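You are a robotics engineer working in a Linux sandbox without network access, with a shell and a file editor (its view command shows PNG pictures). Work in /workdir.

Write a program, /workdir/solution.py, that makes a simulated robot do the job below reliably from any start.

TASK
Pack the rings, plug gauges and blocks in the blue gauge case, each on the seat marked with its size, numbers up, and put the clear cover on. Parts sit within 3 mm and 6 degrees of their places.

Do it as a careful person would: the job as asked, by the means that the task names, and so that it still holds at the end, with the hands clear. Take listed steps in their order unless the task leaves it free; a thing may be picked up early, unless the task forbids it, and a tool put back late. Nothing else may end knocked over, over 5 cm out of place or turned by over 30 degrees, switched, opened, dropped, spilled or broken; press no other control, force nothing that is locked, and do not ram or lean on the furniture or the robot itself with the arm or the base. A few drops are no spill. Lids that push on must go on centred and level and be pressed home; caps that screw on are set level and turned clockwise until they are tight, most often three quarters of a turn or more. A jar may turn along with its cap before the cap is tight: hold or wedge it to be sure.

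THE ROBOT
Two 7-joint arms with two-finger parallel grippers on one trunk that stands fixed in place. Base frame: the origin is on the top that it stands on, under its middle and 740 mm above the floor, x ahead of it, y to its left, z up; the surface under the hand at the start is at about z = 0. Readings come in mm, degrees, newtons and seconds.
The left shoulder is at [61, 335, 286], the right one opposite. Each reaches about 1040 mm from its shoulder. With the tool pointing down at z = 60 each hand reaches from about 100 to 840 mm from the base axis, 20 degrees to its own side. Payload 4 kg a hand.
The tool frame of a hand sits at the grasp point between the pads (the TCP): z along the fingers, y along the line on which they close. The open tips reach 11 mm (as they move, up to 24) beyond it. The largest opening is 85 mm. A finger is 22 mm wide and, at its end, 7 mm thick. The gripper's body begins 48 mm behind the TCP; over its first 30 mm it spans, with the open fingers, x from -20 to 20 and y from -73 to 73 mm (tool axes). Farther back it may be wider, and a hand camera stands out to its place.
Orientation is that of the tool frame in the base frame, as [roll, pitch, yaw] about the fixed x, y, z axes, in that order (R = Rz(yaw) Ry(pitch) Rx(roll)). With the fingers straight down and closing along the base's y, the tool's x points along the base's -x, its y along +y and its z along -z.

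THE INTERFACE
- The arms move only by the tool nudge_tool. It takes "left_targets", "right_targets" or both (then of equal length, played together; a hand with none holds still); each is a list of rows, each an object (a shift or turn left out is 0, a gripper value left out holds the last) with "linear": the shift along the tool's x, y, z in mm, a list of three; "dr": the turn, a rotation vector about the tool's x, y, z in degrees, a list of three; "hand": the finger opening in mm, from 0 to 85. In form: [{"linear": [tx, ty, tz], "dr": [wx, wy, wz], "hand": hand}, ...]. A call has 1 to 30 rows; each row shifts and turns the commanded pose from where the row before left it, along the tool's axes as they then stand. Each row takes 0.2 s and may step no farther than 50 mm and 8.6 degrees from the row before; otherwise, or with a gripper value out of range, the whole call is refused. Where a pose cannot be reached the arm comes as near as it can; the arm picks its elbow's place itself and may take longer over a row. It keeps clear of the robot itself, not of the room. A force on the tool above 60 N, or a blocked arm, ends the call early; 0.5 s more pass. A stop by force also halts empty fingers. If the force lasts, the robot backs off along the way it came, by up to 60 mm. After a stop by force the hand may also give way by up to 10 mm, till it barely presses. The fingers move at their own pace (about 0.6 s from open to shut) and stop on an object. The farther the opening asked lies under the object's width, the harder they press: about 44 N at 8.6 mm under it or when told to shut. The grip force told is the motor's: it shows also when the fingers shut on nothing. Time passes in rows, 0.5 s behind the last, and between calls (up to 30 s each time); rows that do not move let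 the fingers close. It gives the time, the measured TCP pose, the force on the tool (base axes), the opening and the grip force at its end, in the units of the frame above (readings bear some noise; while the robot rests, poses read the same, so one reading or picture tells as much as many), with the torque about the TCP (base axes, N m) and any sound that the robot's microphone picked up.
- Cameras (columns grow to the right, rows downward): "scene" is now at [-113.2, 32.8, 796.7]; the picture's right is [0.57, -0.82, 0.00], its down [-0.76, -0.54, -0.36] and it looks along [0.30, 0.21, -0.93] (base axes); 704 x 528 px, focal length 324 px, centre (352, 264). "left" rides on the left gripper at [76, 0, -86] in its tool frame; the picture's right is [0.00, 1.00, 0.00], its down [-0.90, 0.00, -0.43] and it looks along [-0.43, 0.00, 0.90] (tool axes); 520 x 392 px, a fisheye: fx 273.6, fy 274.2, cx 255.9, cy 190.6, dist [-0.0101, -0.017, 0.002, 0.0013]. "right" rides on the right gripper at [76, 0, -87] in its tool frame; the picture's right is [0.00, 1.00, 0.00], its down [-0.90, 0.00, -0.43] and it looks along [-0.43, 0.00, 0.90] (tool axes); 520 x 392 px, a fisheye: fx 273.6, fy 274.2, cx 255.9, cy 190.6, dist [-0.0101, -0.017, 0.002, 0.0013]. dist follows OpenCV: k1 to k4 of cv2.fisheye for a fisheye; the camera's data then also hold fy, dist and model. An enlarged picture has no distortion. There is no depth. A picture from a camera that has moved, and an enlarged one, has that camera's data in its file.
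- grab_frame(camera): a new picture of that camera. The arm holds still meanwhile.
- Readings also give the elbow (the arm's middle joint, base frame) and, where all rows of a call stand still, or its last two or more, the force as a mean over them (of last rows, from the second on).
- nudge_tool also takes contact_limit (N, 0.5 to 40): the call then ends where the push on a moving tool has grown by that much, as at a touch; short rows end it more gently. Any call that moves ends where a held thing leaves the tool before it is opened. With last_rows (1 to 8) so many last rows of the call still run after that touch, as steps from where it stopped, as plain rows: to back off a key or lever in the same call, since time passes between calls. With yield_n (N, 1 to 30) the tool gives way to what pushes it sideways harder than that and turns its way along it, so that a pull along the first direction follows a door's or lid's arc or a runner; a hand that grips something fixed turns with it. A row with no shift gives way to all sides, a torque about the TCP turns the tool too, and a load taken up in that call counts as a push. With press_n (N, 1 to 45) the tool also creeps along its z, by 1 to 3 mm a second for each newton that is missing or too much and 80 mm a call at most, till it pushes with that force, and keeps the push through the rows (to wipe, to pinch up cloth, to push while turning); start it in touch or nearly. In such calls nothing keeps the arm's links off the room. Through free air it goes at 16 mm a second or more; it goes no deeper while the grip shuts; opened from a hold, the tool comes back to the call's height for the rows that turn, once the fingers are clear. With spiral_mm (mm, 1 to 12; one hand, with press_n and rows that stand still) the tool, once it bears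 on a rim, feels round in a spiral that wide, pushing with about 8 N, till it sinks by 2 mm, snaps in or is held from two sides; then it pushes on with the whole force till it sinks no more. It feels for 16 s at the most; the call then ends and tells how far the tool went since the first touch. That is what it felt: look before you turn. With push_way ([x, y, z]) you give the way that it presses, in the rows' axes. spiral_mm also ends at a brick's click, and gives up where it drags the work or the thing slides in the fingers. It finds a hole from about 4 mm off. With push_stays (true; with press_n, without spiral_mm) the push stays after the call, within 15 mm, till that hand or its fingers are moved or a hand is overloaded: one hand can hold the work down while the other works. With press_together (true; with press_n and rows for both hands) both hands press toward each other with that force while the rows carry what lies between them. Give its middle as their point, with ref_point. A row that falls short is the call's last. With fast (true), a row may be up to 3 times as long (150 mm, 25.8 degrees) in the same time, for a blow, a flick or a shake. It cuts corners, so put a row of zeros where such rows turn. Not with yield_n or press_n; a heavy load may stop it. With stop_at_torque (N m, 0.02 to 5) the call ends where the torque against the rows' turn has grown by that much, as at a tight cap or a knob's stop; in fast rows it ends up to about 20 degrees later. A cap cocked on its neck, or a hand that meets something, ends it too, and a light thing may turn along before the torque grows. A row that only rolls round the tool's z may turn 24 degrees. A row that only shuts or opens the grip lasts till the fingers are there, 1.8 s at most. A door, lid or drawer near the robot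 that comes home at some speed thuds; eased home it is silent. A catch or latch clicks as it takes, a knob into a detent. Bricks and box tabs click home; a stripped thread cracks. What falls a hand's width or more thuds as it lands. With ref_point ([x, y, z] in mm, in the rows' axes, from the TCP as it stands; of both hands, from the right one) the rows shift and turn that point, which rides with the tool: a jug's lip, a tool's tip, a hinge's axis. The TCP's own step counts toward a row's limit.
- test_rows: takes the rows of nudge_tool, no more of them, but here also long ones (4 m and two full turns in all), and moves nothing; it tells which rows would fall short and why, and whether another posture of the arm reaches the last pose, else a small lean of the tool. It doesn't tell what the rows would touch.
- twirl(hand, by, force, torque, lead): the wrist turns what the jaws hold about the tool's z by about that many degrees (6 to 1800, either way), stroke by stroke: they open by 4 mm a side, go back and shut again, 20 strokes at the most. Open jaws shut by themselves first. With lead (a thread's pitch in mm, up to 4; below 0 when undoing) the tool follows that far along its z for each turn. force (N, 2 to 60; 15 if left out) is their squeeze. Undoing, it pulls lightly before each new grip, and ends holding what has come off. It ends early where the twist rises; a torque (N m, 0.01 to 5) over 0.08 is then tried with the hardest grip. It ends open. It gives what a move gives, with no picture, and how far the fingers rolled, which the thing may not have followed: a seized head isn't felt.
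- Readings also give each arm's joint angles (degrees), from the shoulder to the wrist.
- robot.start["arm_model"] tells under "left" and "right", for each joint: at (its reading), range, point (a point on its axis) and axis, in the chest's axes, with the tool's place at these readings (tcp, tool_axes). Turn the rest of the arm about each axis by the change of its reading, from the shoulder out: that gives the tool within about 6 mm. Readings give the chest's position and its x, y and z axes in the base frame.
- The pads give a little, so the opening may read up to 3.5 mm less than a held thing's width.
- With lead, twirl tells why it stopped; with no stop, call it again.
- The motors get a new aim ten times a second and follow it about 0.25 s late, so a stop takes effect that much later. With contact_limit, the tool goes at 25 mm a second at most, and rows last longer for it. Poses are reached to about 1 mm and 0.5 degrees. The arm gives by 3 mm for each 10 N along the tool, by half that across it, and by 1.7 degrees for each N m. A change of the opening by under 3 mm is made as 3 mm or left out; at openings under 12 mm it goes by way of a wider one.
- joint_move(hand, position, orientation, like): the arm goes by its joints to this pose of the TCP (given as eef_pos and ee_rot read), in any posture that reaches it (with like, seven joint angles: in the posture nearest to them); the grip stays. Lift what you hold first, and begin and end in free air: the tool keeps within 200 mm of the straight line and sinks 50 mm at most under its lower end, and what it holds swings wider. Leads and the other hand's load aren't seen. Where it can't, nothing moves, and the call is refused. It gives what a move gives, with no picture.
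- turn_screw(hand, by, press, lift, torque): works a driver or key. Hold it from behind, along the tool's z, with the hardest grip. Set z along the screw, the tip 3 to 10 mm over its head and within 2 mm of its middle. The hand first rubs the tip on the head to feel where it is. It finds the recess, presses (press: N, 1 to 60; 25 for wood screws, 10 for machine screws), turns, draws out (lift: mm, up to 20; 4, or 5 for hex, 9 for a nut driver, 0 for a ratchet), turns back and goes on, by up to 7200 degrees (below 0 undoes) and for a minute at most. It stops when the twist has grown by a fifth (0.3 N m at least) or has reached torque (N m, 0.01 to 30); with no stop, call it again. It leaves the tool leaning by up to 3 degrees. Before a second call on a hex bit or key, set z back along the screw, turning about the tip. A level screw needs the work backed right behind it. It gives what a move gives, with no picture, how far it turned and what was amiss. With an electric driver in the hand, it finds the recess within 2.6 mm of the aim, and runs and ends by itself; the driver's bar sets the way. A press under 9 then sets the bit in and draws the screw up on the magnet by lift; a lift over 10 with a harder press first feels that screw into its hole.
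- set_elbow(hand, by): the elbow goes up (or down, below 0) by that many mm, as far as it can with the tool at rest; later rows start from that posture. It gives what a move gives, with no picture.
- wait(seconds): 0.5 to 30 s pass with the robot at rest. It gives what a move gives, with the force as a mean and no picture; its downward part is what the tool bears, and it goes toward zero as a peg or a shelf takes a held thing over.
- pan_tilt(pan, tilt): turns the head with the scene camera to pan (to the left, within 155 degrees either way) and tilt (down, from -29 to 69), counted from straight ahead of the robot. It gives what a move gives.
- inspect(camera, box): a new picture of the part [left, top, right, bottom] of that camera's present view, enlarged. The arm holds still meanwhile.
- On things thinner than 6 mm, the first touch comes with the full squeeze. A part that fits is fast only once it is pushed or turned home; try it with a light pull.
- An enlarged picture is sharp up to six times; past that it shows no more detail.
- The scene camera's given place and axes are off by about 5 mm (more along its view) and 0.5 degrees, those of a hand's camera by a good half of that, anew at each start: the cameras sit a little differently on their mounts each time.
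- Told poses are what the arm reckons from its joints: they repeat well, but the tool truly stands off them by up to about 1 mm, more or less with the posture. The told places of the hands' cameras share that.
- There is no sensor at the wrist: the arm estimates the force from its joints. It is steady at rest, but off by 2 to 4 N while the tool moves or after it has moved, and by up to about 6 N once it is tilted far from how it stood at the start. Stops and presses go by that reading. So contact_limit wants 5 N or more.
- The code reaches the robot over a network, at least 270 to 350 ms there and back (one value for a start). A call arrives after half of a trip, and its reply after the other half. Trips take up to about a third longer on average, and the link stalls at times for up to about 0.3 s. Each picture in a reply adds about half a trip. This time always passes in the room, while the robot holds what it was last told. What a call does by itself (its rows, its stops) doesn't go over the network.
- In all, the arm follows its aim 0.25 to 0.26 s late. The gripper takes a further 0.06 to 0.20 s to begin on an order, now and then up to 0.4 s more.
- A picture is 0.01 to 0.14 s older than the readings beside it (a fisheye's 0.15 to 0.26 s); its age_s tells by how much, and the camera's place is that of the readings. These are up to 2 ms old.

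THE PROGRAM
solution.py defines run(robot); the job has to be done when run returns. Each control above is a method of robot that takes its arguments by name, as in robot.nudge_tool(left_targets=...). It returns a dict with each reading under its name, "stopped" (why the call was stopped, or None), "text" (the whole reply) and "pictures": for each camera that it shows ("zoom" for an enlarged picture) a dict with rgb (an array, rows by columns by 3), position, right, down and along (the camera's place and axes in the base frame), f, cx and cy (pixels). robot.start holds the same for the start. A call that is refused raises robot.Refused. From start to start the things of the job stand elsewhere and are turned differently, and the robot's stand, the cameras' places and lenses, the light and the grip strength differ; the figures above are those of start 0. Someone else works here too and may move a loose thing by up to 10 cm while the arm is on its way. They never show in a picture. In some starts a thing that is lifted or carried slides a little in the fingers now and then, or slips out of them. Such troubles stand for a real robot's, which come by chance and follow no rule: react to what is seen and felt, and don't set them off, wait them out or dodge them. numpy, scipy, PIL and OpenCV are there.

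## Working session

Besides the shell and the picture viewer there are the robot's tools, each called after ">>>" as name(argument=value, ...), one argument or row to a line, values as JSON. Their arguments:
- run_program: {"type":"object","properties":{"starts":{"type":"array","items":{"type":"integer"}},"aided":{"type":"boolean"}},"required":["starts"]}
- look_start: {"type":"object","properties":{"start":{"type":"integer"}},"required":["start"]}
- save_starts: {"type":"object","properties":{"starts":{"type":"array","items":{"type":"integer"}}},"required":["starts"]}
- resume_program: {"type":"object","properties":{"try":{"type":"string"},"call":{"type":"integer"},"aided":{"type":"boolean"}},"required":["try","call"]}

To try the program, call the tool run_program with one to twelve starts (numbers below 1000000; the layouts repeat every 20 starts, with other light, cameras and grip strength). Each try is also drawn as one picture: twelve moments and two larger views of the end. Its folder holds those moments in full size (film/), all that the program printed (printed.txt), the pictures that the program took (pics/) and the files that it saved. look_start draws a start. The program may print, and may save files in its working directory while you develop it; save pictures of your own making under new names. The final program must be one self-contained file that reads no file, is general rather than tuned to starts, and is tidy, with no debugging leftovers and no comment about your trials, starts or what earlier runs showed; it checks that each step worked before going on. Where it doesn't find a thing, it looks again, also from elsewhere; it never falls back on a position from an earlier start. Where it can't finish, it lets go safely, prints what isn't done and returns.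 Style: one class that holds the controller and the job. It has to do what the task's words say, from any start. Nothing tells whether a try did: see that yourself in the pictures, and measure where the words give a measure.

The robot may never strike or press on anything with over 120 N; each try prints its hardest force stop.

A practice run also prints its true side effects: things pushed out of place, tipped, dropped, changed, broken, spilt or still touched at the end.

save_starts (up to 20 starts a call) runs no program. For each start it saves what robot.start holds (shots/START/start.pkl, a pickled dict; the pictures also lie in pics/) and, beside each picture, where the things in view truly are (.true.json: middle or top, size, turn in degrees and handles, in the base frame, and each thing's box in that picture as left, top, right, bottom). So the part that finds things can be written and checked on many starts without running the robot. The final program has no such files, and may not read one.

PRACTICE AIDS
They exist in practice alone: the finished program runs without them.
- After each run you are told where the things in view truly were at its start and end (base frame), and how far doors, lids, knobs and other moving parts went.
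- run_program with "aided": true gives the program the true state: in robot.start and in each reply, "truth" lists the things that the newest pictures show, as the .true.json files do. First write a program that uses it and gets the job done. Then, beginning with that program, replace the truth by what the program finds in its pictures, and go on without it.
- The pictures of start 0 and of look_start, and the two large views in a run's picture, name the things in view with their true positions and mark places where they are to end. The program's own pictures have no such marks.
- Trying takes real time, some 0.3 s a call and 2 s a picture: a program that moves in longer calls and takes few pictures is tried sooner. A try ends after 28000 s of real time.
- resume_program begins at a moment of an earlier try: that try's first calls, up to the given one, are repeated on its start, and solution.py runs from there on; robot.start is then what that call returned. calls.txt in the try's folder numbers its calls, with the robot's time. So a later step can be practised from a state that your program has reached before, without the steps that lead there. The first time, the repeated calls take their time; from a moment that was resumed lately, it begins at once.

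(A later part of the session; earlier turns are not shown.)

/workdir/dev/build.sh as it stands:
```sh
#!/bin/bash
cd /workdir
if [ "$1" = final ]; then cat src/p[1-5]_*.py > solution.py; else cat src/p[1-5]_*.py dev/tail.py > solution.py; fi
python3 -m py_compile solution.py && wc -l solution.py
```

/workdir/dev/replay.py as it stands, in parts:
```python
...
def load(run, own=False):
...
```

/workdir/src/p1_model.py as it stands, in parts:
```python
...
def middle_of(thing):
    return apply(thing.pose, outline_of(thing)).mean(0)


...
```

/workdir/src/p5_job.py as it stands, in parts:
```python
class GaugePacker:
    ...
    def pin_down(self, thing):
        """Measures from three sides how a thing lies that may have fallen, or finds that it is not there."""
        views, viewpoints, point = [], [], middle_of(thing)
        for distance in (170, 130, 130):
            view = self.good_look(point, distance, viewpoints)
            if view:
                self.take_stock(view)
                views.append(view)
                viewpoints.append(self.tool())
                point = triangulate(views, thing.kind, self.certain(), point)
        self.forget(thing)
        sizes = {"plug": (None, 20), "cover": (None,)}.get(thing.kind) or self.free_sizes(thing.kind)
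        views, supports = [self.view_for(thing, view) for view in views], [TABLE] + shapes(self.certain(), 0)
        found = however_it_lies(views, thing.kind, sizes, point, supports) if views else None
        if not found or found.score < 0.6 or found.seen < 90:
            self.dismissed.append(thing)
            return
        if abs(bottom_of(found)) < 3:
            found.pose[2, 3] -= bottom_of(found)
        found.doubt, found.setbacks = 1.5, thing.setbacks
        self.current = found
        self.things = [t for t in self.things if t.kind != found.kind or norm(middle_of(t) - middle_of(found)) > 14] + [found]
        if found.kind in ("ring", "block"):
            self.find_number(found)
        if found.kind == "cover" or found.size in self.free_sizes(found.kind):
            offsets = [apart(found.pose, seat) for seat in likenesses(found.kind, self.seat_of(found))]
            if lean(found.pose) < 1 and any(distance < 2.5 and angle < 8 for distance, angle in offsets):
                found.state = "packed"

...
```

```bash
cd /workdir && python3 - <<'EOF'
p='src/p5_job.py'; s=open(p).read()
a='''        found.doubt, found.setbacks = 1.5, thing.setbacks
'''
assert s.count(a)==1
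s=s.replace(a,'''        if thing.state == "suspect" and found.size is None and norm(middle_of(found) - middle_of(thing)) < 4:
            found.size = thing.size
'''+a)
open(p,'w').write(s)
EOF
dev/build.sh; cd dev; (timeout 570 python3 t_rescue.py 016 plug > /tmp/r1.txt 2>&1 &  timeout 570 python3 t_rescue.py 016 block,ring,cover > /tmp/r2.txt 2>&1; wait); cut -c1-200 /tmp/r1.txt /tmp/r2.txt
```

```text
2102 solution.py
10.1 plug14 s0.96 lean 0/0 z36 | l 0>0 w17+18 g0.0 c1.0 ->seat 0s
10.2 plug12 s0.77 lean 90/90 z0 | r 45>45 w17+18 g4.4 c6.4 ->0 2s
10.3 plug20 s0.82 lean 0/0 z20 | l 0>0 w20+18 g0.0 c1.0 ->seat 0s
10.4 plug17 s0.83 lean 90/90 z0 | l 45>45 w17+18 g4.4 c6.5 ->0 2s
11.2 plug17 s0.78 lean 90/90 z37 | l 0>0 w62+18 g0.0 c1.8 ->90 | r 45>45 w17+18 g4.5 c6.5 ->0 5s
11.3 plug12 s0.79 lean 90/90 z0 | r 30>60 w17+18 g6.0 c8.7 ->0 2s
11.4 plug14 s0.84 lean 90/90 z37 | r 0>0 w62+18 g0.0 c1.8 ->90 | r 45>45 w17+18 g5.0 c7.5 ->0 7s
11.5 plug20 s0.86 lean 0/0 z35 | r 0>0 w20+18 g0.0 c1.3 ->seat 1s
15.2 plug12 s0.80 lean 90/90 z0 | r 30>60 w17+18 g6.0 c8.7 ->0 3s
15.3 plug14 s0.83 lean 0/0 z56 | l 0>0 w17+18 g0.0 c1.1 ->seat 0s
15.4 plug17 s0.96 lean 0/0 z36 | r 0>0 w17+18 g0.0 c1.2 ->seat 0s
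15.5 plug20 s0.96 lean 0/0 z35 | r 0>0 w20+18 g0.0 c1.2 ->seat 0s
19.2 plug17 s0.78 lean 90/90 z0 | r 0>0 w62+18 g0.0 c2.9 ->90 | l 45>45 w17+18 g4.4 c5.8 ->0 5s
19.3 plug20 s0.90 lean 90/90 z0 | r 45>45 w20+18 g4.2 c5.8 ->0 2s
19.4 plug12 s0.95 lean 47/48 z-4 | l 17>30 w17+18 g1.6 c3.7 ->0 1s
19.5 plug14 s0.78 lean 90/90 z0 | l 30>60 w17+18 g6.4 c8.5 ->0 1s
3.2 plug17 s0.91 lean 0/0 z35 | r 0>0 w17+18 g0.0 c1.2 ->seat 0s
3.3 plug14 s0.83 lean 90/90 z0 | r 45>45 w17+18 g4.4 c8.4 ->0 1s
3.4 plug20 s0.77 lean 90/90 z0 | r 15>15 w20+18 g0.5 c2.0 ->90 | r 45>45 w20+18 g4.0 c6.6 ->0 6s
3.5 plug12 s0.42 lean 20/90 z34 | r 20>0 w17+18 g1.1 c2.4 ->0 1s
6.1 plug12 s0.75 lean 90/90 z0 | l 30>60 w17+9 g6.9 c15.4 ->0 1s
6.2 plug20 s0.96 lean 0/0 z35 | r 0>0 w20+18 g0.0 c1.2 ->seat 0s
6.3 plug14 s0.97 lean 0/0 z35 | r 0>0 w17+18 g0.0 c1.2 ->seat 0s
6.4 plug17 s0.93 lean 0/0 z36 | r 0>0 w17+18 g0.0 c1.2 ->seat 0s
10.0 block40 s0.99 lean 90/90 z0 | r 0>0 w40+18 g1.1 c3.1 ->90 | r 30>60 w40+18 g6.8 c8.9 ->0 5s
10.5 ring30 s0.78 lean 16/15 z35 | r 16>0 w56+18 g0.9 c5.1 ->0 1s
10.6 ring25 s0.86 lean 4/0 z74 | r 4>0 w50+18 g0.6 c2.9 ->0 2s
11.0 block40 s0.93 lean 0/0 z15 | l 0>0 w40+18 g0.4 c1.5 ->seat 0s
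15.0 block40 s0.94 lean 0/0 z35 | r 0>0 w20+18 g0.0 c1.5 ->seat 0s
15.1 block55 s0.93 lean 0/0 z35 | l 15>15 w20+9 g0.5 c3.1 ->seat 1s
15.9 coverNone s0.80 lean 14/14 z0 | l 14>0 w18+18 g0.0 c1.2 ->0 0s
19.0 block40 s0.98 lean 180/180 z0 | l 30>60 w40+18 g6.8 c10.4 ->90 | r 30>60 w40+18 g6.8 c9.0 ->0 4s
19.1 block55 s0.98 lean 0/0 z35 | l 0>0 w55+18 g0.4 c1.5 ->seat 1s
19.6 ring30 s0.77 lean 19/18 z32 | l 19>0 w56+18 g1.2 c2.8 ->0 1s
19.8 ring25 s0.77 lean 0/0 z36 | l 0>0 w50+18 g0.0 c2.1 ->seat 1s
19.9 coverNone s0.80 lean 10/10 z0 | r 10>0 w18+18 g0.0 c1.1 ->0 0s
3.0 block55 s0.94 lean 90/90 z0 | r 0>0 w20+18 g1.9 c3.9 ->90 | l 45>45 w55+18 g5.1 c8.4 ->0 6s
3.1 block40 s0.94 lean 90/90 z0 | l 0>0 w20+18 g0.3 c1.5 ->90 | r 45>45 w40+18 g4.4 c8.1 ->0 5s
3.6 ring20 s0.80 lean 180/180 z-0 | r 45>45 w45+18 g4.0 c5.8 ->90 | r 45>45 w45+18 g4.0 c6.8 ->0 6s
3.7 ring25 s0.87 lean 51/51 z0 | r 21>30 w50+18 g2.3 c5.0 ->0 1s
3.8 ring30 s0.67 lean 57/57 z0 | l 27>30 w56+18 g2.3 c4.1 ->0 2s
3.9 coverNone s0.85 lean 10/10 z0 | l 10>0 w18+18 g0.0 c1.0 ->0 0s
6.0 block40 s0.97 lean 0/0 z36 | r 0>0 w20+18 g0.0 c1.5 ->seat 1s
6.8 coverNone s0.81 lean 6/6 z34 | l 6>0 w18+18 g0.0 c1.1 ->0 0s
```

>>> run_program(
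  starts=[40,41,42,43,44,45,46,47,48,49,50,51],
  aided=true,
)

```text
start 40: the program ran to its end; ended at 407 s after 298 calls; force stops 0; side effects: none; picture: runs/018_start40/film.png
truly, at the start (base frame, mm): setting ring middle [290.0, -169.0, 8.0], turned 73.0 degrees; setting ring middle [46.0, 181.0, 8.0], turned 161.0 degrees; setting ring middle [461.0, -103.0, 8.0], turned -1.0 degrees; plug gauge middle [199.0, -199.0, 31.0], turned 138.0 degrees; plug gauge middle [46.0, -76.0, 31.0], turned -19.0 degrees; plug gauge middle [109.0, 158.0, 31.0], turned -50.0 degrees; plug gauge middle [449.0, 170.0, 31.0], turned 165.0 degrees; length block middle [105.0, 28.0, 10.0], turned -43.0 degrees; length block middle [391.0, -162.0, 10.0], turned 174.0 degrees; dust cover middle [248.0, 513.0, 51.0], turned -155.0 degrees; gauge case middle [285.0, 200.0, 24.0], turned 90.0 degrees; plug gauge stand middle [180.0, -65.0, 11.0], turned 90.0 degrees
truly, at the end (base frame, mm): setting ring middle [330.0, 126.0, 44.0], turned 74.0 degrees; setting ring middle [330.0, 195.0, 44.0], turned 116.0 degrees; setting ring middle [330.0, 269.0, 44.0], turned -16.0 degrees; plug gauge middle [217.0, 122.0, 51.0], turned 138.0 degrees; plug gauge middle [217.0, 174.0, 51.0], turned -19.0 degrees; plug gauge middle [217.0, 226.0, 51.0], turned -65.0 degrees; plug gauge middle [217.0, 278.0, 51.0], turned -165.0 degrees; length block middle [269.0, 146.0, 39.0], turned -90.0 degrees; length block middle [270.0, 245.0, 39.0], turned -90.0 degrees; dust cover middle [285.0, 200.0, 67.0], turned 90.0 degrees; drill middle [147.0, -833.0, 56.0], turned 90.0 degrees
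All gauges are packed and the cover is on.

start 41: the program ran to its end; ended at 473 s after 339 calls; force stops 0; side effects: none; picture: runs/018_start41/film.png
truly, at the start (base frame, mm): setting ring middle [423.0, -39.0, 8.0], turned -72.0 degrees; setting ring middle [259.0, -213.0, 8.0], turned -8.0 degrees; setting ring middle [70.0, 141.0, 8.0], turned 172.0 degrees; plug gauge middle [179.0, -290.0, 31.0], turned -168.0 degrees; plug gauge middle [363.0, -154.0, 31.0], turned -24.0 degrees; plug gauge middle [225.0, -47.0, 31.0], turned 89.0 degrees; plug gauge middle [279.0, -19.0, 31.0], turned 39.0 degrees; length block middle [288.0, -88.0, 10.0], turned -177.0 degrees; length block middle [434.0, -144.0, 10.0], turned 178.0 degrees; dust cover middle [311.0, 469.0, 51.0], turned -89.0 degrees; gauge case middle [235.0, 150.0, 24.0], turned 90.0 degrees
truly, at the end (base frame, mm): setting ring middle [280.0, 76.0, 44.0], turned -44.0 degrees; setting ring middle [280.0, 145.0, 44.0], turned 82.0 degrees; setting ring middle [280.0, 219.0, 44.0], turned 158.0 degrees; plug gauge middle [167.0, 72.0, 51.0], turned -78.0 degrees; plug gauge middle [167.0, 124.0, 51.0], turned -84.0 degrees; plug gauge middle [167.0, 176.0, 51.0], turned 93.0 degrees; plug gauge middle [167.0, 228.0, 51.0], turned 54.0 degrees; length block middle [220.0, 95.0, 39.0], turned -90.0 degrees; length block middle [220.0, 196.0, 39.0], turned -90.0 degrees; dust cover middle [236.0, 150.0, 67.0], turned -90.0 degrees
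Trying again: the plug slipped out of the fingers.
All gauges are packed and the cover is on.

start 42: the program ran to its end; ended at 562 s after 425 calls; force stops 0; side effects: none; picture: runs/018_start42/film.png
truly, at the start (base frame, mm): setting ring middle [534.0, -193.0, 8.0], turned -68.0 degrees; setting ring middle [401.0, 9.0, 8.0], turned -88.0 degrees; setting ring middle [313.0, -8.0, 8.0], turned 127.0 degrees; plug gauge middle [488.0, -51.0, 31.0], turned -143.0 degrees; plug gauge middle [127.0, 25.0, 31.0], turned -143.0 degrees; plug gauge middle [358.0, -167.0, 31.0], turned 168.0 degrees; plug gauge middle [305.0, -289.0, 31.0], turned -75.0 degrees; length block middle [147.0, -148.0, 10.0], turned -94.0 degrees; length block middle [129.0, 113.0, 10.0], turned 19.0 degrees; dust cover middle [378.0, 517.0, 51.0], turned -162.0 degrees; gauge case middle [335.0, 200.0, 24.0], turned 90.0 degrees; plug gauge stand middle [230.0, -65.0, 11.0], turned 90.0 degrees
truly, at the end (base frame, mm): setting ring middle [380.0, 126.0, 44.0], turned -69.0 degrees; setting ring middle [380.0, 195.0, 44.0], turned -13.0 degrees; setting ring middle [380.0, 269.0, 44.0], turned 134.0 degrees; plug gauge middle [267.0, 122.0, 51.0], turned 109.0 degrees; plug gauge middle [267.0, 174.0, 51.0], turned -128.0 degrees; plug gauge middle [267.0, 226.0, 51.0], turned 92.0 degrees; plug gauge middle [267.0, 278.0, 51.0], turned 45.0 degrees; length block middle [320.0, 145.0, 39.0], turned -90.0 degrees; length block middle [320.0, 245.0, 39.0], turned 90.0 degrees; dust cover middle [336.0, 199.0, 67.0], turned 90.0 degrees; drill middle [197.0, -833.0, 56.0], turned 90.0 degrees
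Trying again: the plug slipped out of the fingers.
Trying again: the ring slipped out of the fingers.
Trying again: the ring slipped out of the fingers.
Trying again: the ring slipped out of the fingers.
All gauges are packed and the cover is on.

start 43: the program ran to its end; ended at 388 s after 289 calls; force stops 0; side effects: none; picture: runs/018_start43/film.png
truly, at the start (base frame, mm): setting ring middle [282.0, -199.0, 8.0], turned -14.0 degrees; setting ring middle [125.0, 3.0, 8.0], turned -144.0 degrees; setting ring middle [522.0, 55.0, 8.0], turned -116.0 degrees; plug gauge middle [487.0, 165.0, 31.0], turned -162.0 degrees; plug gauge middle [186.0, 102.0, 31.0], turned 112.0 degrees; plug gauge middle [318.0, -28.0, 31.0], turned 73.0 degrees; plug gauge middle [178.0, 224.0, 31.0], turned -16.0 degrees; length block middle [475.0, -122.0, 10.0], turned -14.0 degrees; length block middle [307.0, 49.0, 10.0], turned 102.0 degrees; dust cover middle [308.0, 589.0, 51.0], turned 133.0 degrees; gauge case middle [335.0, 250.0, 24.0], turned 90.0 degrees; plug gauge stand middle [230.0, -15.0, 11.0], turned 90.0 degrees
truly, at the end (base frame, mm): setting ring middle [380.0, 176.0, 44.0], turned -29.0 degrees; setting ring middle [380.0, 245.0, 44.0], turned 108.0 degrees; setting ring middle [380.0, 319.0, 44.0], turned -71.0 degrees; plug gauge middle [267.0, 172.0, 51.0], turned -147.0 degrees; plug gauge middle [267.0, 224.0, 51.0], turned 82.0 degrees; plug gauge middle [267.0, 276.0, 51.0], turned 43.0 degrees; plug gauge middle [267.0, 328.0, 51.0], turned -30.0 degrees; length block middle [320.0, 195.0, 39.0], turned 90.0 degrees; length block middle [320.0, 296.0, 39.0], turned -90.0 degrees; dust cover middle [335.0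, 250.0, 67.0], turned 90.0 degrees; drill middle [197.0, -783.0, 56.0], turned 90.0 degrees; deburring brush middle [400.0, -885.0, 31.0], turned 90.0 degrees; collet board middle [305.0, -855.0, 12.0], turned 90.0 degrees; end mill middle [197.0, -855.0, 50.0], turned 90.0 degrees
All gauges are packed and the cover is on.

start 44: the program ran to its end; ended at 449 s after 322 calls; force stops 0; side effects: none; picture: runs/018_start44/film.png
truly, at the start (base frame, mm): setting ring middle [508.0, -183.0, 8.0], turned -36.0 degrees; setting ring middle [153.0, 136.0, 8.0], turned -90.0 degrees; setting ring middle [618.0, -87.0, 8.0], turned -114.0 degrees; plug gauge middle [244.0, 108.0, 31.0], turned -114.0 degrees; plug gauge middle [222.0, -9.0, 31.0], turned 97.0 degrees; plug gauge middle [80.0, 21.0, 31.0], turned -33.0 degrees; plug gauge middle [89.0, -21.0, 31.0], turned -83.0 degrees; length block middle [250.0, 204.0, 10.0], turned 163.0 degrees; length block middle [415.0, 279.0, 10.0], turned -20.0 degrees; dust cover middle [341.0, -560.0, 51.0], turned 109.0 degrees; plug gauge stand middle [420.0, 65.0, 11.0], turned -90.0 degrees; gauge case middle [315.0, -200.0, 24.0], turned -90.0 degrees
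truly, at the end (base frame, mm): setting ring middle [270.0, -126.0, 44.0], turned -51.0 degrees; setting ring middle [270.0, -195.0, 44.0], turned -30.0 degrees; setting ring middle [270.0, -269.0, 44.0], turned 156.0 degrees; plug gauge middle [383.0, -122.0, 51.0], turned -114.0 degrees; plug gauge middle [383.0, -174.0, 51.0], turned 112.0 degrees; plug gauge middle [383.0, -226.0, 51.0], turned 12.0 degrees; plug gauge middle [383.0, -278.0, 51.0], turned 22.0 degrees; length block middle [330.0, -145.0, 39.0], turned 90.0 degrees; length block middle [330.0, -245.0, 39.0], turned -90.0 degrees; dust cover middle [315.0, -201.0, 67.0], turned 90.0 degrees
All gauges are packed and the cover is on.

start 45: the program ran to its end; ended at 556 s after 390 calls; force stops 0; side effects: none; picture: runs/018_start45/film.png
truly, at the start (base frame, mm): setting ring middle [144.0, -122.0, 8.0], turned -140.0 degrees; setting ring middle [314.0, -167.0, 8.0], turned 51.0 degrees; setting ring middle [421.0, -100.0, 8.0], turned 164.0 degrees; plug gauge middle [67.0, -128.0, 31.0], turned -96.0 degrees; plug gauge middle [306.0, -226.0, 31.0], turned -92.0 degrees; plug gauge middle [144.0, -21.0, 31.0], turned -41.0 degrees; plug gauge middle [468.0, -215.0, 31.0], turned 155.0 degrees; length block middle [377.0, -8.0, 10.0], turned -52.0 degrees; length block middle [457.0, 35.0, 10.0], turned -105.0 degrees; dust cover middle [323.0, 518.0, 51.0], turned 75.0 degrees; gauge case middle [335.0, 200.0, 24.0], turned 90.0 degrees; plug gauge stand middle [230.0, -65.0, 11.0], turned 90.0 degrees
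truly, at the end (base frame, mm): setting ring middle [380.0, 126.0, 44.0], turned -166.0 degrees; setting ring middle [380.0, 195.0, 44.0], turned 127.0 degrees; setting ring middle [380.0, 269.0, 44.0], turned 163.0 degrees; plug gauge middle [267.0, 122.0, 51.0], turned -96.0 degrees; plug gauge middle [267.0, 174.0, 51.0], turned -62.0 degrees; plug gauge middle [267.0, 226.0, 51.0], turned 105.0 degrees; plug gauge middle [267.0, 278.0, 51.0], turned -145.0 degrees; length block middle [320.0, 146.0, 39.0], turned 90.0 degrees; length block middle [320.0, 247.0, 43.0], turned -90.0 degrees; dust cover middle [335.0, 200.0, 67.0], turned 90.0 degrees; drill middle [197.0, -833.0, 56.0], turned 90.0 degrees
Trying again: the plug slipped out of the fingers.
All gauges are packed and the cover is on.

start 46: the program ran to its end; ended at 468 s after 338 calls; force stops 0; side effects: none; picture: runs/018_start46/film.png
truly, at the start (base frame, mm): setting ring middle [13.0, -118.0, 8.0], turned -137.0 degrees; setting ring middle [271.0, -141.0, 8.0], turned 64.0 degrees; setting ring middle [351.0, -21.0, 8.0], turned 76.0 degrees; plug gauge middle [249.0, -42.0, 31.0], turned -135.0 degrees; plug gauge middle [557.0, -37.0, 31.0], turned 62.0 degrees; plug gauge middle [501.0, 107.0, 31.0], turned -103.0 degrees; plug gauge middle [278.0, 44.0, 31.0], turned 35.0 degrees; length block middle [349.0, -130.0, 10.0], turned -53.0 degrees; length block middle [107.0, 210.0, 10.0], turned 63.0 degrees; dust cover middle [324.0, 509.0, 51.0], turned -129.0 degrees; gauge case middle [285.0, 200.0, 24.0], turned 90.0 degrees; plug gauge stand middle [180.0, -65.0, 11.0], turned 90.0 degrees
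truly, at the end (base frame, mm): setting ring middle [330.0, 125.0, 44.0], turned -152.0 degrees; setting ring middle [330.0, 194.0, 44.0], turned 154.0 degrees; setting ring middle [330.0, 269.0, 44.0], turned 121.0 degrees; plug gauge middle [217.0, 122.0, 51.0], turned -104.0 degrees; plug gauge middle [217.0, 174.0, 51.0], turned 39.0 degrees; plug gauge middle [217.0, 226.0, 51.0], turned -72.0 degrees; plug gauge middle [217.0, 278.0, 51.0], turned 80.0 degrees; length block middle [270.0, 145.0, 39.0], turned -90.0 degrees; length block middle [270.0, 245.0, 39.0], turned -89.0 degrees; dust cover middle [286.0, 199.0, 67.0], turned 90.0 degrees; drill middle [147.0, -833.0, 56.0], turned 90.0 degrees
Trying again: the plug slipped out of the fingers.
All gauges are packed and the cover is on.

start 47: the program ran to its end; ended at 389 s after 289 calls; force stops 0; side effects: none; picture: runs/018_start47/film.png
truly, at the start (base frame, mm): setting ring middle [475.0, 231.0, 8.0], turned 168.0 degrees; setting ring middle [324.0, 102.0, 8.0], turned -9.0 degrees; setting ring middle [287.0, 15.0, 8.0], turned 12.0 degrees; plug gauge middle [201.0, 54.0, 31.0], turned -104.0 degrees; plug gauge middle [476.0, -8.0, 31.0], turned 173.0 degrees; plug gauge middle [377.0, -1.0, 31.0], turned 37.0 degrees; plug gauge middle [543.0, 41.0, 31.0], turned -86.0 degrees; length block middle [177.0, -19.0, 10.0], turned -164.0 degrees; length block middle [607.0, 189.0, 10.0], turned 134.0 degrees; dust cover middle [311.0, -464.0, 51.0], turned 168.0 degrees; plug gauge stand middle [420.0, 65.0, 11.0], turned -90.0 degrees; gauge case middle [315.0, -200.0, 24.0], turned -90.0 degrees
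truly, at the end (base frame, mm): setting ring middle [270.0, -126.0, 44.0], turned 123.0 degrees; setting ring middle [270.0, -195.0, 44.0], turned -10.0 degrees; setting ring middle [270.0, -269.0, 44.0], turned 27.0 degrees; plug gauge middle [383.0, -122.0, 51.0], turned -89.0 degrees; plug gauge middle [383.0, -174.0, 51.0], turned 112.0 degrees; plug gauge middle [383.0, -226.0, 51.0], turned 66.0 degrees; plug gauge middle [383.0, -278.0, 51.0], turned -116.0 degrees; length block middle [330.0, -145.0, 39.0], turned 89.0 degrees; length block middle [330.0, -246.0, 39.0], turned 90.0 degrees; dust cover middle [316.0, -199.0, 67.0], turned -90.0 degrees
All gauges are packed and the cover is on.

start 48: the program ran to its end; ended at 594 s after 435 calls; force stops 0; side effects: none; picture: runs/018_start48/film.png
truly, at the start (base frame, mm): setting ring middle [346.0, -6.0, 8.0], turned 164.0 degrees; setting ring middle [551.0, 248.0, 8.0], turned -54.0 degrees; setting ring middle [322.0, 116.0, 8.0], turned 162.0 degrees; plug gauge middle [254.0, -51.0, 31.0], turned 169.0 degrees; plug gauge middle [462.0, 72.0, 31.0], turned -24.0 degrees; plug gauge middle [521.0, 29.0, 31.0], turned -37.0 degrees; plug gauge middle [452.0, 211.0, 31.0], turned -1.0 degrees; length block middle [287.0, -117.0, 10.0], turned -50.0 degrees; length block middle [196.0, -172.0, 10.0], turned 17.0 degrees; dust cover middle [148.0, 548.0, 51.0], turned -170.0 degrees; gauge case middle [285.0, 300.0, 24.0], turned 90.0 degrees; plug gauge stand middle [180.0, 35.0, 11.0], turned 90.0 degrees
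truly, at the end (base frame, mm): setting ring middle [330.0, 227.0, 44.0], turned 179.0 degrees; setting ring middle [330.0, 296.0, 44.0], turned 21.0 degrees; setting ring middle [330.0, 371.0, 44.0], turned -169.0 degrees; plug gauge middle [217.0, 223.0, 51.0], turned -161.0 degrees; plug gauge middle [217.0, 275.0, 51.0], turned 9.0 degrees; plug gauge middle [217.0, 327.0, 51.0], turned -23.0 degrees; plug gauge middle [217.0, 380.0, 51.0], turned 28.0 degrees; length block middle [270.0, 246.0, 39.0], turned -90.0 degrees; length block middle [270.0, 347.0, 39.0], turned -89.0 degrees; dust cover middle [286.0, 300.0, 67.0], turned 90.0 degrees; deburring brush middle [350.0, -835.0, 31.0], turned 90.0 degrees; drill middle [147.0, -733.0, 56.0], turned 90.0 degrees; collet board middle [255.0, -805.0, 12.0], turned 90.0 degrees; gauge case middle [285.0, 301.0, 24.0], turned 90.0 degrees; end mill middle [147.0, -805.0, 50.0], turned 90.0 degrees
Trying again: the block slipped out of the fingers.
Trying again: the block slipped out of the fingers.
All gauges are packed and the cover is on.

start 49: the program ran to its end; ended at 404 s after 306 calls; force stops 0; side effects: none; picture: runs/018_start49/film.png
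truly, at the start (base frame, mm): setting ring middle [119.0, -37.0, 8.0], turned 61.0 degrees; setting ring middle [493.0, -62.0, 8.0], turned 4.0 degrees; setting ring middle [539.0, 53.0, 8.0], turned 89.0 degrees; plug gauge middle [309.0, -173.0, 31.0], turned 171.0 degrees; plug gauge middle [257.0, -240.0, 31.0], turned -12.0 degrees; plug gauge middle [340.0, -129.0, 31.0], turned -144.0 degrees; plug gauge middle [441.0, -139.0, 31.0], turned -5.0 degrees; length block middle [392.0, -88.0, 10.0], turned 106.0 degrees; length block middle [118.0, 80.0, 10.0], turned -114.0 degrees; dust cover middle [434.0, 486.0, 51.0], turned 160.0 degrees; gauge case middle [335.0, 200.0, 24.0], turned 90.0 degrees; plug gauge stand middle [230.0, -65.0, 11.0], turned 90.0 degrees
truly, at the end (base frame, mm): setting ring middle [380.0, 126.0, 44.0], turned 91.0 degrees; setting ring middle [380.0, 195.0, 44.0], turned -26.0 degrees; setting ring middle [380.0, 269.0, 44.0], turned -166.0 degrees; plug gauge middle [267.0, 122.0, 51.0], turned -158.0 degrees; plug gauge middle [267.0, 174.0, 51.0], turned 19.0 degrees; plug gauge middle [267.0, 226.0, 51.0], turned -83.0 degrees; plug gauge middle [267.0, 279.0, 51.0], turned 11.0 degrees; length block middle [319.0, 145.0, 39.0], turned 90.0 degrees; length block middle [320.0, 246.0, 39.0], turned -90.0 degrees; dust cover middle [335.0, 200.0, 67.0], turned 90.0 degrees; drill middle [197.0, -833.0, 56.0], turned 90.0 degrees
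All gauges are packed and the cover is on.

start 50: the program ran to its end; ended at 385 s after 276 calls; force stops 0; side effects: none; picture: runs/018_start50/film.png
truly, at the start (base frame, mm): setting ring middle [597.0, 140.0, 8.0], turned 96.0 degrees; setting ring middle [501.0, 119.0, 8.0], turned 109.0 degrees; setting ring middle [153.0, 21.0, 8.0], turned -120.0 degrees; plug gauge middle [446.0, -48.0, 31.0], turned -54.0 degrees; plug gauge middle [315.0, -266.0, 31.0], turned 169.0 degrees; plug gauge middle [184.0, 281.0, 31.0], turned 121.0 degrees; plug gauge middle [246.0, 144.0, 31.0], turned -146.0 degrees; length block middle [358.0, 278.0, 10.0], turned 103.0 degrees; length block middle [254.0, 205.0, 10.0], turned -62.0 degrees; dust cover middle [407.0, -441.0, 51.0], turned 151.0 degrees; plug gauge stand middle [420.0, 165.0, 11.0], turned -90.0 degrees; gauge case middle [315.0, -100.0, 24.0], turned -90.0 degrees
truly, at the end (base frame, mm): setting ring middle [270.0, -26.0, 44.0], turned -114.0 degrees; setting ring middle [270.0, -95.0, 44.0], turned 79.0 degrees; setting ring middle [270.0, -169.0, 44.0], turned -150.0 degrees; plug gauge middle [383.0, -22.0, 51.0], turned -39.0 degrees; plug gauge middle [383.0, -74.0, 51.0], turned -131.0 degrees; plug gauge middle [383.0, -126.0, 51.0], turned 61.0 degrees; plug gauge middle [383.0, -178.0, 51.0], turned -176.0 degrees; length block middle [330.0, -45.0, 39.0], turned 90.0 degrees; length block middle [330.0, -145.0, 39.0], turned -90.0 degrees; dust cover middle [314.0, -99.0, 67.0], turned -90.0 degrees
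All gauges are packed and the cover is on.

start 51: the program ran to its end; ended at 378 s after 286 calls; force stops 0; side effects: none; picture: runs/018_start51/film.png
truly, at the start (base frame, mm): setting ring middle [288.0, -7.0, 8.0], turned -40.0 degrees; setting ring middle [329.0, 289.0, 8.0], turned -114.0 degrees; setting ring middle [96.0, 185.0, 8.0], turned 103.0 degrees; plug gauge middle [301.0, 81.0, 31.0], turned -95.0 degrees; plug gauge middle [613.0, -68.0, 31.0], turned 17.0 degrees; plug gauge middle [221.0, 113.0, 31.0], turned 176.0 degrees; plug gauge middle [421.0, 202.0, 31.0], turned -69.0 degrees; length block middle [176.0, 159.0, 10.0], turned 119.0 degrees; length block middle [556.0, 124.0, 10.0], turned -80.0 degrees; dust cover middle [419.0, -479.0, 51.0], turned 20.0 degrees; gauge case middle [315.0, -200.0, 24.0], turned -90.0 degrees; plug gauge stand middle [420.0, 65.0, 11.0], turned -90.0 degrees
truly, at the end (base frame, mm): setting ring middle [270.0, -126.0, 44.0], turned -55.0 degrees; setting ring middle [270.0, -195.0, 44.0], turned 111.0 degrees; setting ring middle [270.0, -269.0, 44.0], turned 104.0 degrees; plug gauge middle [383.0, -122.0, 51.0], turned -155.0 degrees; plug gauge middle [383.0, -174.0, 51.0], turned -44.0 degrees; plug gauge middle [383.0, -226.0, 51.0], turned 131.0 degrees; plug gauge middle [383.0, -278.0, 51.0], turned -114.0 degrees; length block middle [331.0, -145.0, 39.0], turned 90.0 degrees; length block middle [330.0, -246.0, 39.0], turned -90.0 degrees; dust cover middle [315.0, -199.0, 67.0], turned 90.0 degrees; drill middle [453.0, 833.0, 56.0], turned -90.0 degrees
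All gauges are packed and the cover is on.
```

```bash
cd /workdir; awk '/== block 55/{f=1} f{print} /done block 55/{exit}' runs/018_start45/dev.txt | sed -E 's/  +/ /g' | cut -c1-200; grep -h "done " runs/018_start*/dev.txt | grep -v "tilt 0 " | cut -c1-140; grep "shows_seated block" runs/018_start45/dev.txt | cut -c1-140
```

```text
[50 74s] == block 55 loose [456. 35. 0.]
[55 78s] fit follow block s0.97 n90 labels 0 moved [0.0, 0.0, -0.0] r[-0.0, -0.0, 0.0]
[56 78s] fit ink block 0.63
[58 78s] lined up block 55 right tilt 0>0 w20 to 0 cost 0.0 direct True [456.3 35.6 0. ] TRUE-EST [0.7, -0.6, 0.0] tilt 0 (est 0.0) dyaw -0.7 [ 70. 45. 54. 79. -36. 75. 60.]
[60 82s] fit take block s0.86 n90 labels 0 moved [0.1, 0.2, -0.0] r[0.0, 0.0, -0.2]
[67 93s] held s0.89 n25 w19.9 d [ 0.1 -0.7 0.4] [ 0. -0. -0.] TRUE-EST [1.5, 0.6, 0.4] tilt 0 (est 0.4) dyaw 0.1
[67 93s] fit locate_case case s1.00 n62 labels 3 moved [0.2, 0.2, 0.4] r[0.0, -0.0, 0.0]
[70 96s] held s0.97 n28 w19.9 d [0.1 0.2 0.5] [ 0. -0. -0.] TRUE-EST [1.5, 0.6, 1.5] tilt 0 (est 0.2) dyaw 0.0
[70 96s] fit locate_case case s0.99 n49 labels 2 moved [0.1, -0.3, -0.0] r[0.0, -0.0, -0.1]
[72 100s] stopped: in row 4 (right hand): the force on the tool changed by as muc [320.4 245.3 68.2]
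[76 104s] held s0.90 n27 w19.9 d [-0. -0.2 0.2] [ 0. -0. -0.] TRUE-EST [1.1, -0.1, 0.4] tilt 0 (est 0.1) dyaw -0.4
[76 104s] fit locate_case case s1.00 n62 labels 3 moved [-0.0, 0.4, 0.1] r[0.0, -0.0, 0.1]
[79 107s] held s0.95 n28 w19.9 d [-0.3 0.2 -0.2] [ 0. -0. -0.] TRUE-EST [1.0, 0.4, 1.1] tilt 0 (est 0.1) dyaw -0.4
[79 107s] fit locate_case case s0.99 n49 labels 2 moved [-0.2, -0.4, -0.0] r[0.0, -0.0, -0.1]
[81 111s] stopped: in row 4 (right hand): the force on the tool changed by as muc [320.3 246. 68.6]
[82 112s] TRUE SLIDE [ 0.3 -0.2 -0.8 3. ] w 19.9 [320.0, 247.0, 45.0] 3 -90.0 tool [320. 246. 67.]
[85 115s] held s0.88 n23 w19.9 d [-0.6 0. -0.8] [0. 0. 0.] TRUE-EST [1.0, 0.9, 0.7] tilt 4 (est 0.5) dyaw 0.0
[85 115s] fit locate_case case s1.00 n62 labels 3 moved [0.1, 0.2, 0.2] r[0.0, -0.0, 0.1]
[88 119s] held s0.80 n32 w19.9 d [-0.1 -0.3 0.3] [ 0. 0. -0.] TRUE-EST [1.5, 1.0, 1.0] tilt 3 (est 0.1) dyaw 0.1
[88 119s] fit locate_case case s0.99 n49 labels 2 moved [-0.0, 0.1, -0.1] r[0.0, -0.0, -0.1]
[91 123s] TRUE SLIDE [-0.2 1. -0.7 4. ] w 19.9 [320.0, 247.0, 43.0] 7 -90.0 tool [319. 246. 64.]
[91 123s] inserted; foot-seat [-0.3 0.7 1.9] seat shift [-0.2 0.1 0. ] F [-1.5, -5.1, 11.8]
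[95 128s] fit shows_seated block s0.82 n90 labels 0 moved [1.8, -0.0, 0.0] r[-0.0, 0.0, 0.3]
[95 128s] done block 55 TRUE-EST [1.4, 1.6, 4.0] tilt 7 (est 0.0) dyaw -0.2
[95 128s]   done block 55 TRUE-EST [1.4, 1.6, 4.0] tilt 7 (est 0.0) dyaw -0.2
[50 74s]   fit shows_seated block s0.99 n90 labels 0 moved [-0.5, -0.6, -0.0] r[-0.0, -0.0, -0.2]
[95 128s]   fit shows_seated block s0.82 n90 labels 0 moved [1.8, -0.0, 0.0] r[-0.0, 0.0, 0.3]
[362 514s]   fit shows_seated block s1.00 n90 labels 0 moved [-0.6, -0.5, 0.0] r[-0.0, -0.0, 0.1]
[362 514s]   fit shows_seated block s0.93 n90 labels 0 moved [-1.0, -1.6, 0.3] r[-0.0, 0.0, 2.8]
```

```bash
cd /workdir && for d in runs/018_start* runs/015_start*; do awk -v d=${d#runs/} '/lined up/{k=$5" "$6" "$7" "$9" "$10; n=0} /held s/{n++} /inserted/{ if(n>2) print d, $1, k, "aims", n}' $d/dev.txt; done; grep -h "inserted" runs/018_start*/dev.txt | wc -l
```

```text
018_start40 [77 block 40 right 15>15 w40 aims 4
018_start45 [91 block 55 right 0>0 w20 aims 6
018_start48 [185 block 55 right 15>15 w55 aims 8
018_start49 [62 block 55 right 0>0 w20 aims 6
015_start1 [339 cover None left 0 cost aims 4
015_start14 [152 plug 17 left 0 cost aims 4
015_start3 [70 block 55 right 0 cost aims 8
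015_start4 [142 plug 17 left 45 cost aims 4
015_start8 [84 block 55 right 15 cost aims 6
015_start9 [72 block 40 right 15 cost aims 4
120
```

```bash
cd /workdir && cat > dev/t_ins.py <<'EOF'
import sys,glob,pickle,re,numpy as np
from scipy.spatial.transform import Rotation as R
SEATS={("block",40):(-55,15),("block",55):(45,15),("plug",12):(-78,68),("plug",14):(-26,68),("plug",17):(26,68),("plug",20):(78,68),("ring",20):(-74.1,-45),("ring",25):(-5.3,-45),("ring",30):(68.6,-45)}
N={"ring":"setting ring","plug":"plug gauge","block":"length block"}
rows=[]
for d in sorted(sum((glob.glob(f'/workdir/runs/{r}_start*') for r in sys.argv[1].split(',')),[])):
    log=pickle.load(open(d+'/log.pkl','rb')); txt=open(d+'/dev.txt').read().split('\n')
    case=None; cur=None
    for l in txt:
        m=re.match(r'\[(\d+) \d+s\] lined up (\w+) (\w+) (\w+) tilt (\d+)\S* (?:w(\d+))?',l)
        if m: cur=dict(kind=m[2],size=m[3],hand=m[4],tilt=int(m[5]),w=m[6],aims=[])
        m=re.match(r'\[(\d+) \d+s\]   held',l)
        if m and cur: cur['aims'].append(int(m[1]))
        m=re.match(r'\[(\d+) \d+s\]   inserted; foot-seat \[(.*?)\].*F \[(.*)\]',l)
        if m and cur['kind'] in N and cur['size']!='None':
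            i=cur['aims'][1]+1; r=log[i][2]; h=cur['hand']
            cases=[t for j in range(i+1) if isinstance(log[j][2],dict) for t in log[j][2].get('truth',[]) if t['name']=='gauge case']
            if not cases: continue
            c=cases[-1]; p=np.array(r[h+'_eef_pos'])
            t=min((t for t in r['truth'] if t['name']==N[cur['kind']]),key=lambda t:np.linalg.norm(p-t['centre']),default=None)
            if t is None or np.linalg.norm(p-t['centre'])>50: continue
            C=R.from_euler('z',c['yaw'],degrees=True).as_matrix()
            e=C.T@(np.array(t['centre'])-c['centre']); e=e[:2]-SEATS[cur['kind'],int(cur['size'])]
            T=R.from_euler('xyz',r[h+'_ee_rot'],degrees=True).as_matrix(); y=T[:2,1]/np.linalg.norm(T[:2,1]); x=np.array([y[1],-y[0]]); x*=np.sign(x@T[:2,0])
            w=C[:2,:2]@e
            rows.append(dict(run=d[-7:],**cur,e=e,t=np.array([w@x,w@y]),dyaw=(t['yaw']-c['yaw']+90)%180-90,fs=float(m[2].split()[2]),F=float(m[3].split(',')[2])))
for key in SEATS:
    rs=[r for r in rows if (r['kind'],int(r['size']))==key]; e=np.array([r['e'] for r in rs]); t=np.array([r['t'] for r in rs]); fs=np.array([r['fs'] for r in rs])
    print(key,len(rs),'case frame',e.mean(0).round(2),e.std(0).round(2),'tool frame',t.mean(0).round(2),t.std(0).round(2),'foot',np.percentile(fs,[0,50,90,100]).round(1),'F',np.percentile([r['F'] for r in rs],[0,50,100]))
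for r in rows:
    if r['kind']=='block' and len(sys.argv)>2: print(r['run'],r['size'],r['hand'][0],r['tilt'],r['w'],'aims',len(r['aims']),r['e'].round(1),r['t'].round(1),r['dyaw'],r['fs'],r['F'])
EOF
python3 dev/t_ins.py 015,018 v | awk 'NR<=9 || /aims [468]/ || NR%3==0'; python3 - <<'EOF'
import pickle
log=pickle.load(open('/workdir/runs/018_start45/log.pkl','rb'))
print([t for t in log[72][2]['truth'] if 'block' in t['name']][-1])
for i in (70,71,72,79,80,81,82,88,89,90,91): 
    r=log[i][2]; print(i,log[i][0],r['right_eef_pos'],r['right_ee_rot'],r['right_wrist_force'],r['right_moment'])
EOF
```

```text
('block', 40) 23 case frame [-0.09  0.26] [0.78 0.99] tool frame [-0.26 -0.  ] [0.94 0.83] foot [-1.3  0.   0.5  0.5] F [-3.6  2.1  5.8]
('block', 55) 24 case frame [0.46 0.04] [0.71 0.45] tool frame [0.08 0.08] [0.76 0.57] foot [-1.6 -0.1  0.5  2.5] F [-2.6  1.2 11.8]
('plug', 12) 24 case frame [-0.38  0.33] [0.63 0.55] tool frame [-0.18 -0.08] [0.8  0.52] foot [-0.9 -0.3  0.3  0.8] F [-0.1   2.55  7.8 ]
('plug', 14) 24 case frame [-0.17  0.42] [0.55 0.64] tool frame [-0.12  0.03] [0.65 0.69] foot [-1.2 -0.3  0.3  0.9] F [0.9  3.05 5.8 ]
('plug', 17) 24 case frame [0.29 0.33] [0.54 0.55] tool frame [-0.13  0.15] [0.7  0.51] foot [-0.7 -0.2  0.3  0.5] F [-1.8  1.8  5.5]
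('plug', 20) 24 case frame [0.5  0.38] [0.5  0.63] tool frame [-0.01  0.08] [0.76 0.67] foot [-0.9 -0.3  0.6  0.8] F [-0.9  2.1  5. ]
('ring', 20) 24 case frame [-0.32 -0.67] [0.7  0.62] tool frame [0.42 0.03] [0.76 0.82] foot [-0.8 -0.4  0.3  1.9] F [-1.5  2.2  6.6]
('ring', 25) 24 case frame [ 0.13 -0.29] [0.55 0.54] tool frame [ 0.12 -0.08] [0.57 0.6 ] foot [-0.8 -0.3  0.1  0.6] F [-1.6   1.45  4.3 ]
('ring', 30) 24 case frame [ 0.73 -0.58] [0.69 0.49] tool frame [ 0.71 -0.11] [0.81 0.65] foot [-0.7 -0.2  0.4  1.3] F [-1.6  1.2  4.3]
_start1 55 l 15 None aims 2 [1. 1.] [-1.  1.] 0.0 0.1 3.0
start13 55 r 0 None aims 2 [ 0. -0.] [0. 0.] 0.0 -0.4 1.1
start14 55 l 15 None aims 2 [ 1. -0.] [-1. -0.] 0.0 -0.4 5.1
start19 40 l 0 None aims 2 [0. 0.] [ 0. -0.] 0.0 -0.3 1.8
_start3 55 r 0 None aims 8 [1. 0.] [1. 0.] 0.0 -0.3 0.5
_start3 40 r 0 None aims 2 [1. 1.] [ 1. -1.] 0.0 -1.3 0.9
_start6 55 r 0 None aims 2 [0. 0.] [-0. -0.] 0.0 -0.6 1.4
_start8 55 r 15 None aims 6 [-1.  0.] [-1.  0.] -1.0 2.5 5.0
_start8 40 r 0 None aims 2 [ 0. -1.] [0. 1.] 0.0 0.5 1.8
_start9 40 r 15 None aims 4 [-2. -0.] [-2.  0.] 0.0 0.3 4.5
start40 55 r 0 20 aims 2 [0. 0.] [-0. -0.] 0.0 -0.1 -0.2
start40 40 r 15 40 aims 4 [-0.  2.] [-2. -0.] 0.0 0.0 2.1
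start41 55 l 15 20 aims 2 [0. 0.] [-0.  0.] 0.0 0.2 4.4
start43 55 r 0 20 aims 2 [0. 0.] [ 0. -0.] 0.0 -1.1 -1.3
start44 55 l 0 20 aims 2 [ 1. -0.] [ 1. -0.] 0.0 -0.1 0.7
start45 55 r 0 20 aims 6 [1. 0.] [1. 0.] 1.0 1.9 11.8
start46 55 r 0 20 aims 2 [1. 0.] [1. 0.] 1.0 0.0 3.8
start47 55 l 0 20 aims 2 [ 1. -0.] [1. 0.] 0.0 0.2 -0.7
start48 55 r 15 55 aims 8 [2. 1.] [1. 2.] 0.0 -1.5 2.8
start49 55 r 0 20 aims 6 [1. 1.] [ 1. -1.] 0.0 -0.7 2.3
start50 40 r 0 40 aims 2 [-1.  0.] [ 0. -1.] 0.0 -0.0 -3.6
{'name': 'length block', 'centre': [320.0, 246.0, 45.0], 'size': [55.0, 20.0, 20.0], 'yaw': -90.0, 'tilt': 0, 'foot_top_z': [35.0, 55.0]}Traceback (most recent call last):
  File "<stdin>", line 5, in <module>
KeyError: 'right_eef_pos'
```

```bash
cd /workdir && cat > /tmp/m.py <<'EOF'
import pickle,re,numpy as np
for run,end,h in (('018_start45',91,'right'),('018_start49',62,'right'),('018_start48',185,'right'),('018_start40',77,'right'),('015_start3',70,'right'),('015_start8',84,'right')):
    log=pickle.load(open(f'/workdir/runs/{run}/log.pkl','rb')); print(run)
    for i in range(end-30,end+1):
        n,a,r=log[i]
        if n=='nudge_tool' and 'contact_limit' in a and r[h+'_grip_width']<56 and r[h+'_finger_force']>10:
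            b=log[i-1][2]; p=np.array(r[h+'_eef_pos'])
            t=min((t for t in r['truth'] if 'block' in t['name']),key=lambda t:np.linalg.norm(p-t['centre']))
            print(' ',i,a['contact_limit'],p,'dF',(np.array(r[h+'_wrist_force'])-b[h+'_wrist_force']).round(1),'dM',(np.array(r[h+'_moment'])-b[h+'_moment']).round(2),t['centre'],t['yaw'],t['tilt'],'stop' if r['stopped'] else '')
print(log[84][2]['text'][:900])
EOF
python3 /tmp/m.py
```

```text
018_start45
  72 10 [320.4 245.3  68.2] dF [-0.5  0.9  1.6] dM [-0.32 -0.05  0.03] [320.0, 246.0, 45.0] -90.0 0 stop
  73 20 [320.4 245.4  68.2] dF [-2.2 -4.5 10.7] dM [ 0.02 -0.03 -0.06] [320.0, 246.0, 45.0] -90.0 0 
  81 10 [320.3 246.   68.6] dF [-1.1  0.6 -0.5] dM [-0.16 -0.02 -0.17] [321.0, 247.0, 46.0] -90.0 1 stop
  82 20 [320.3 246.2  67.2] dF [-1.4 -2.1  7. ] dM [ 0.1  -0.08 -0.02] [320.0, 247.0, 45.0] -90.0 3 
  90 10 [319.3 246.2  65.9] dF [-1.  -1.8  8.3] dM [ 0.   -0.22  0.15] [320.0, 247.0, 43.0] -90.0 5 
  91 20 [319.3 246.5  64.5] dF [-1.2 -2.9  5.3] dM [ 0.03 -0.01 -0.06] [320.0, 247.0, 43.0] -90.0 7 
018_start49
  44 10 [319.  245.2  68.7] dF [-0.1 -0.2  1.3] dM [-0.08 -0.15 -0.04] [319.0, 246.0, 45.0] -90.0 0 stop
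  45 20 [319.2 244.9  68.3] dF [-1.4 -4.7  9.5] dM [0.07 0.03 0.05] [320.0, 246.0, 45.0] -90.0 0 
  53 10 [320.1 245.3  68.7] dF [ 0.5 -0.1  1. ] dM [-0.02  0.02  0.09] [321.0, 246.0, 45.0] -90.0 0 stop
  54 20 [320.1 245.4  68.7] dF [-1.7 -5.9  9.6] dM [-0.03  0.06 -0.02] [321.0, 246.0, 45.0] -90.0 0 
  62 10 [319.5 245.1  62.5] dF [-1.8 -3.7  3.3] dM [ 0.31 -0.15  0.09] [320.0, 246.0, 39.0] -90.0 0 
018_start48
  160 10 [267.3 346.6  65.7] dF [-1.8 -1.6  0. ] dM [-0.05 -0.29  0.14] [269.0, 346.0, 45.0] -90.0 0 stop
  161 20 [267.7 346.8  65.2] dF [-0.7 -5.2 10.1] dM [-0.05  0.08 -0.06] [269.0, 346.0, 45.0] -90.0 0 
  169 10 [269.1 349.1  66.3] dF [-1.2  2.3  2.1] dM [-0.37 -0.06 -0.03] [271.0, 349.0, 46.0] -90.0 0 stop
  176 10 [267.8 346.4  65.3] dF [-1.3 -2.   1.1] dM [-0.04 -0.25  0.14] [270.0, 346.0, 45.0] -90.0 0 stop
  177 20 [268.  347.4  64.8] dF [-1.3 -3.6  7.1] dM [ 0.01  0.11 -0.08] [270.0, 347.0, 45.0] -90.0 1 
  185 10 [268.3 347.2  59.1] dF [-1.1 -1.7  4.1] dM [ 0.03 -0.08  0.01] [270.0, 347.0, 39.0] -89.0 0 
018_start40
  69 10 [272.7 145.6  69.3] dF [-1.1 -1.1  1.1] dM [-0.07 -0.29 -0.01] [268.0, 145.0, 46.0] -90.0 0 stop
  76 10 [274.  145.5  67.8] dF [ 2.6 -2.3  0.3] dM [ 0.16  0.2  -0.03] [269.0, 146.0, 45.0] -90.0 0 stop
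  77 20 [273.8 145.5  62.5] dF [ 0.  -1.6  3.9] dM [-0.16 -0.03  0.13] [269.0, 146.0, 39.0] -90.0 0 
015_start3
  44 10 [319.9 296.   67.8] dF [-0.1 -0.4 -0.1] dM [0.06 0.06 0.08] [320.0, 295.0, 44.0] 90.0 0 stop
  45 20 [320.  295.9  68.7] dF [-1.6 -4.3  7.6] dM [ 0.14  0.04 -0.05] [320.0, 296.0, 45.0] 90.0 0 
  52 10 [320.7 297.9  69.9] dF [0.2 0.3 1.5] dM [0.16 0.03 0.01] [321.0, 298.0, 46.0] 90.0 0 stop
  53 20 [320.7 296.5  69.2] dF [-1.8 -7.  10.4] dM [ 0.05 -0.09 -0.06] [321.0, 296.0, 45.0] 90.0 0 
  61 10 [319.4 296.   69.1] dF [ 0.2 -0.4  0. ] dM [-0.12  0.17  0.  ] [319.0, 296.0, 45.0] 90.0 0 stop
  62 20 [319.4 295.9  68.9] dF [-1.9 -5.   9. ] dM [ 0.09 -0.05  0.02] [320.0, 296.0, 45.0] 90.0 1 
  70 10 [320.5 295.5  63.1] dF [ 0.6 -0.5  1.2] dM [ 0.31 -0.09  0.15] [320.0, 295.0, 39.0] 90.0 0 
015_start8
  68 10 [270.  343.2  65. ] dF [-1.9 -2.   6.2] dM [ 0.42 -0.12 -0.16] [270.0, 345.0, 40.0] -91.0 2 
  69 20 [270.3 343.7  64.6] dF [-0.7 -2.9  5. ] dM [ 0.11 -0.01 -0.06] [270.0, 346.0, 40.0] -91.0 1 
  77 10 [269.7 342.8  69.8] dF [ 0.6 -1.3  0. ] dM [-0.14  0.16  0.02] [269.0, 345.0, 45.0] -90.0 2 stop
  84 10 [269.2 342.4  64.8] dF [ 1.3 -3.1  5.6] dM [ 0.24 -0.02 -0.07] [269.0, 345.0, 40.0] -90.0 1 
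clock: 123.8
left_eef_pos: [400.0, 579.8, 320.0]
left_ee_rot: [180.0, -0.2, -40.1]
left_wrist_force: [0.4, 1.2, -0.3]
left_moment: [-0.14, 0.0, -0.04]
left_grip_width: 85.1
left_finger_force: 0.0
left_joint angles: [-60.8, 18.9, -34.0, 84.8, 10.4, 79.5, 66.5]
left_elbow: [118.9, 449.0, 685.0]
right_eef_pos: [269.2, 342.4, 64.8]
right_ee_rot: [179.8, -13.0, 90.0]
right_wrist_force: [4.1, -1.9, 5.0]
right_moment: [-0.01, 0.38, -0.03]
right_grip_width: 19.9
right_finger_force: 23.0
right_joint angles: [62.2, 60.2, -21.3, 58.0, 18.3, 52.2, 9.0]
right_elbow: [234.9, -11.0, 497.2]
right joints allow a turn about the tool's z of: [220.0, -180.0]
chest position: [0.1, -0.0, 285.9]
chest axes: [[1.0, 0.0, 0.0], [0.0, 1.0, 0.0], [0.0, 0.0, 1.0]]
head pan, tilt: [0.0, 68.8]
```

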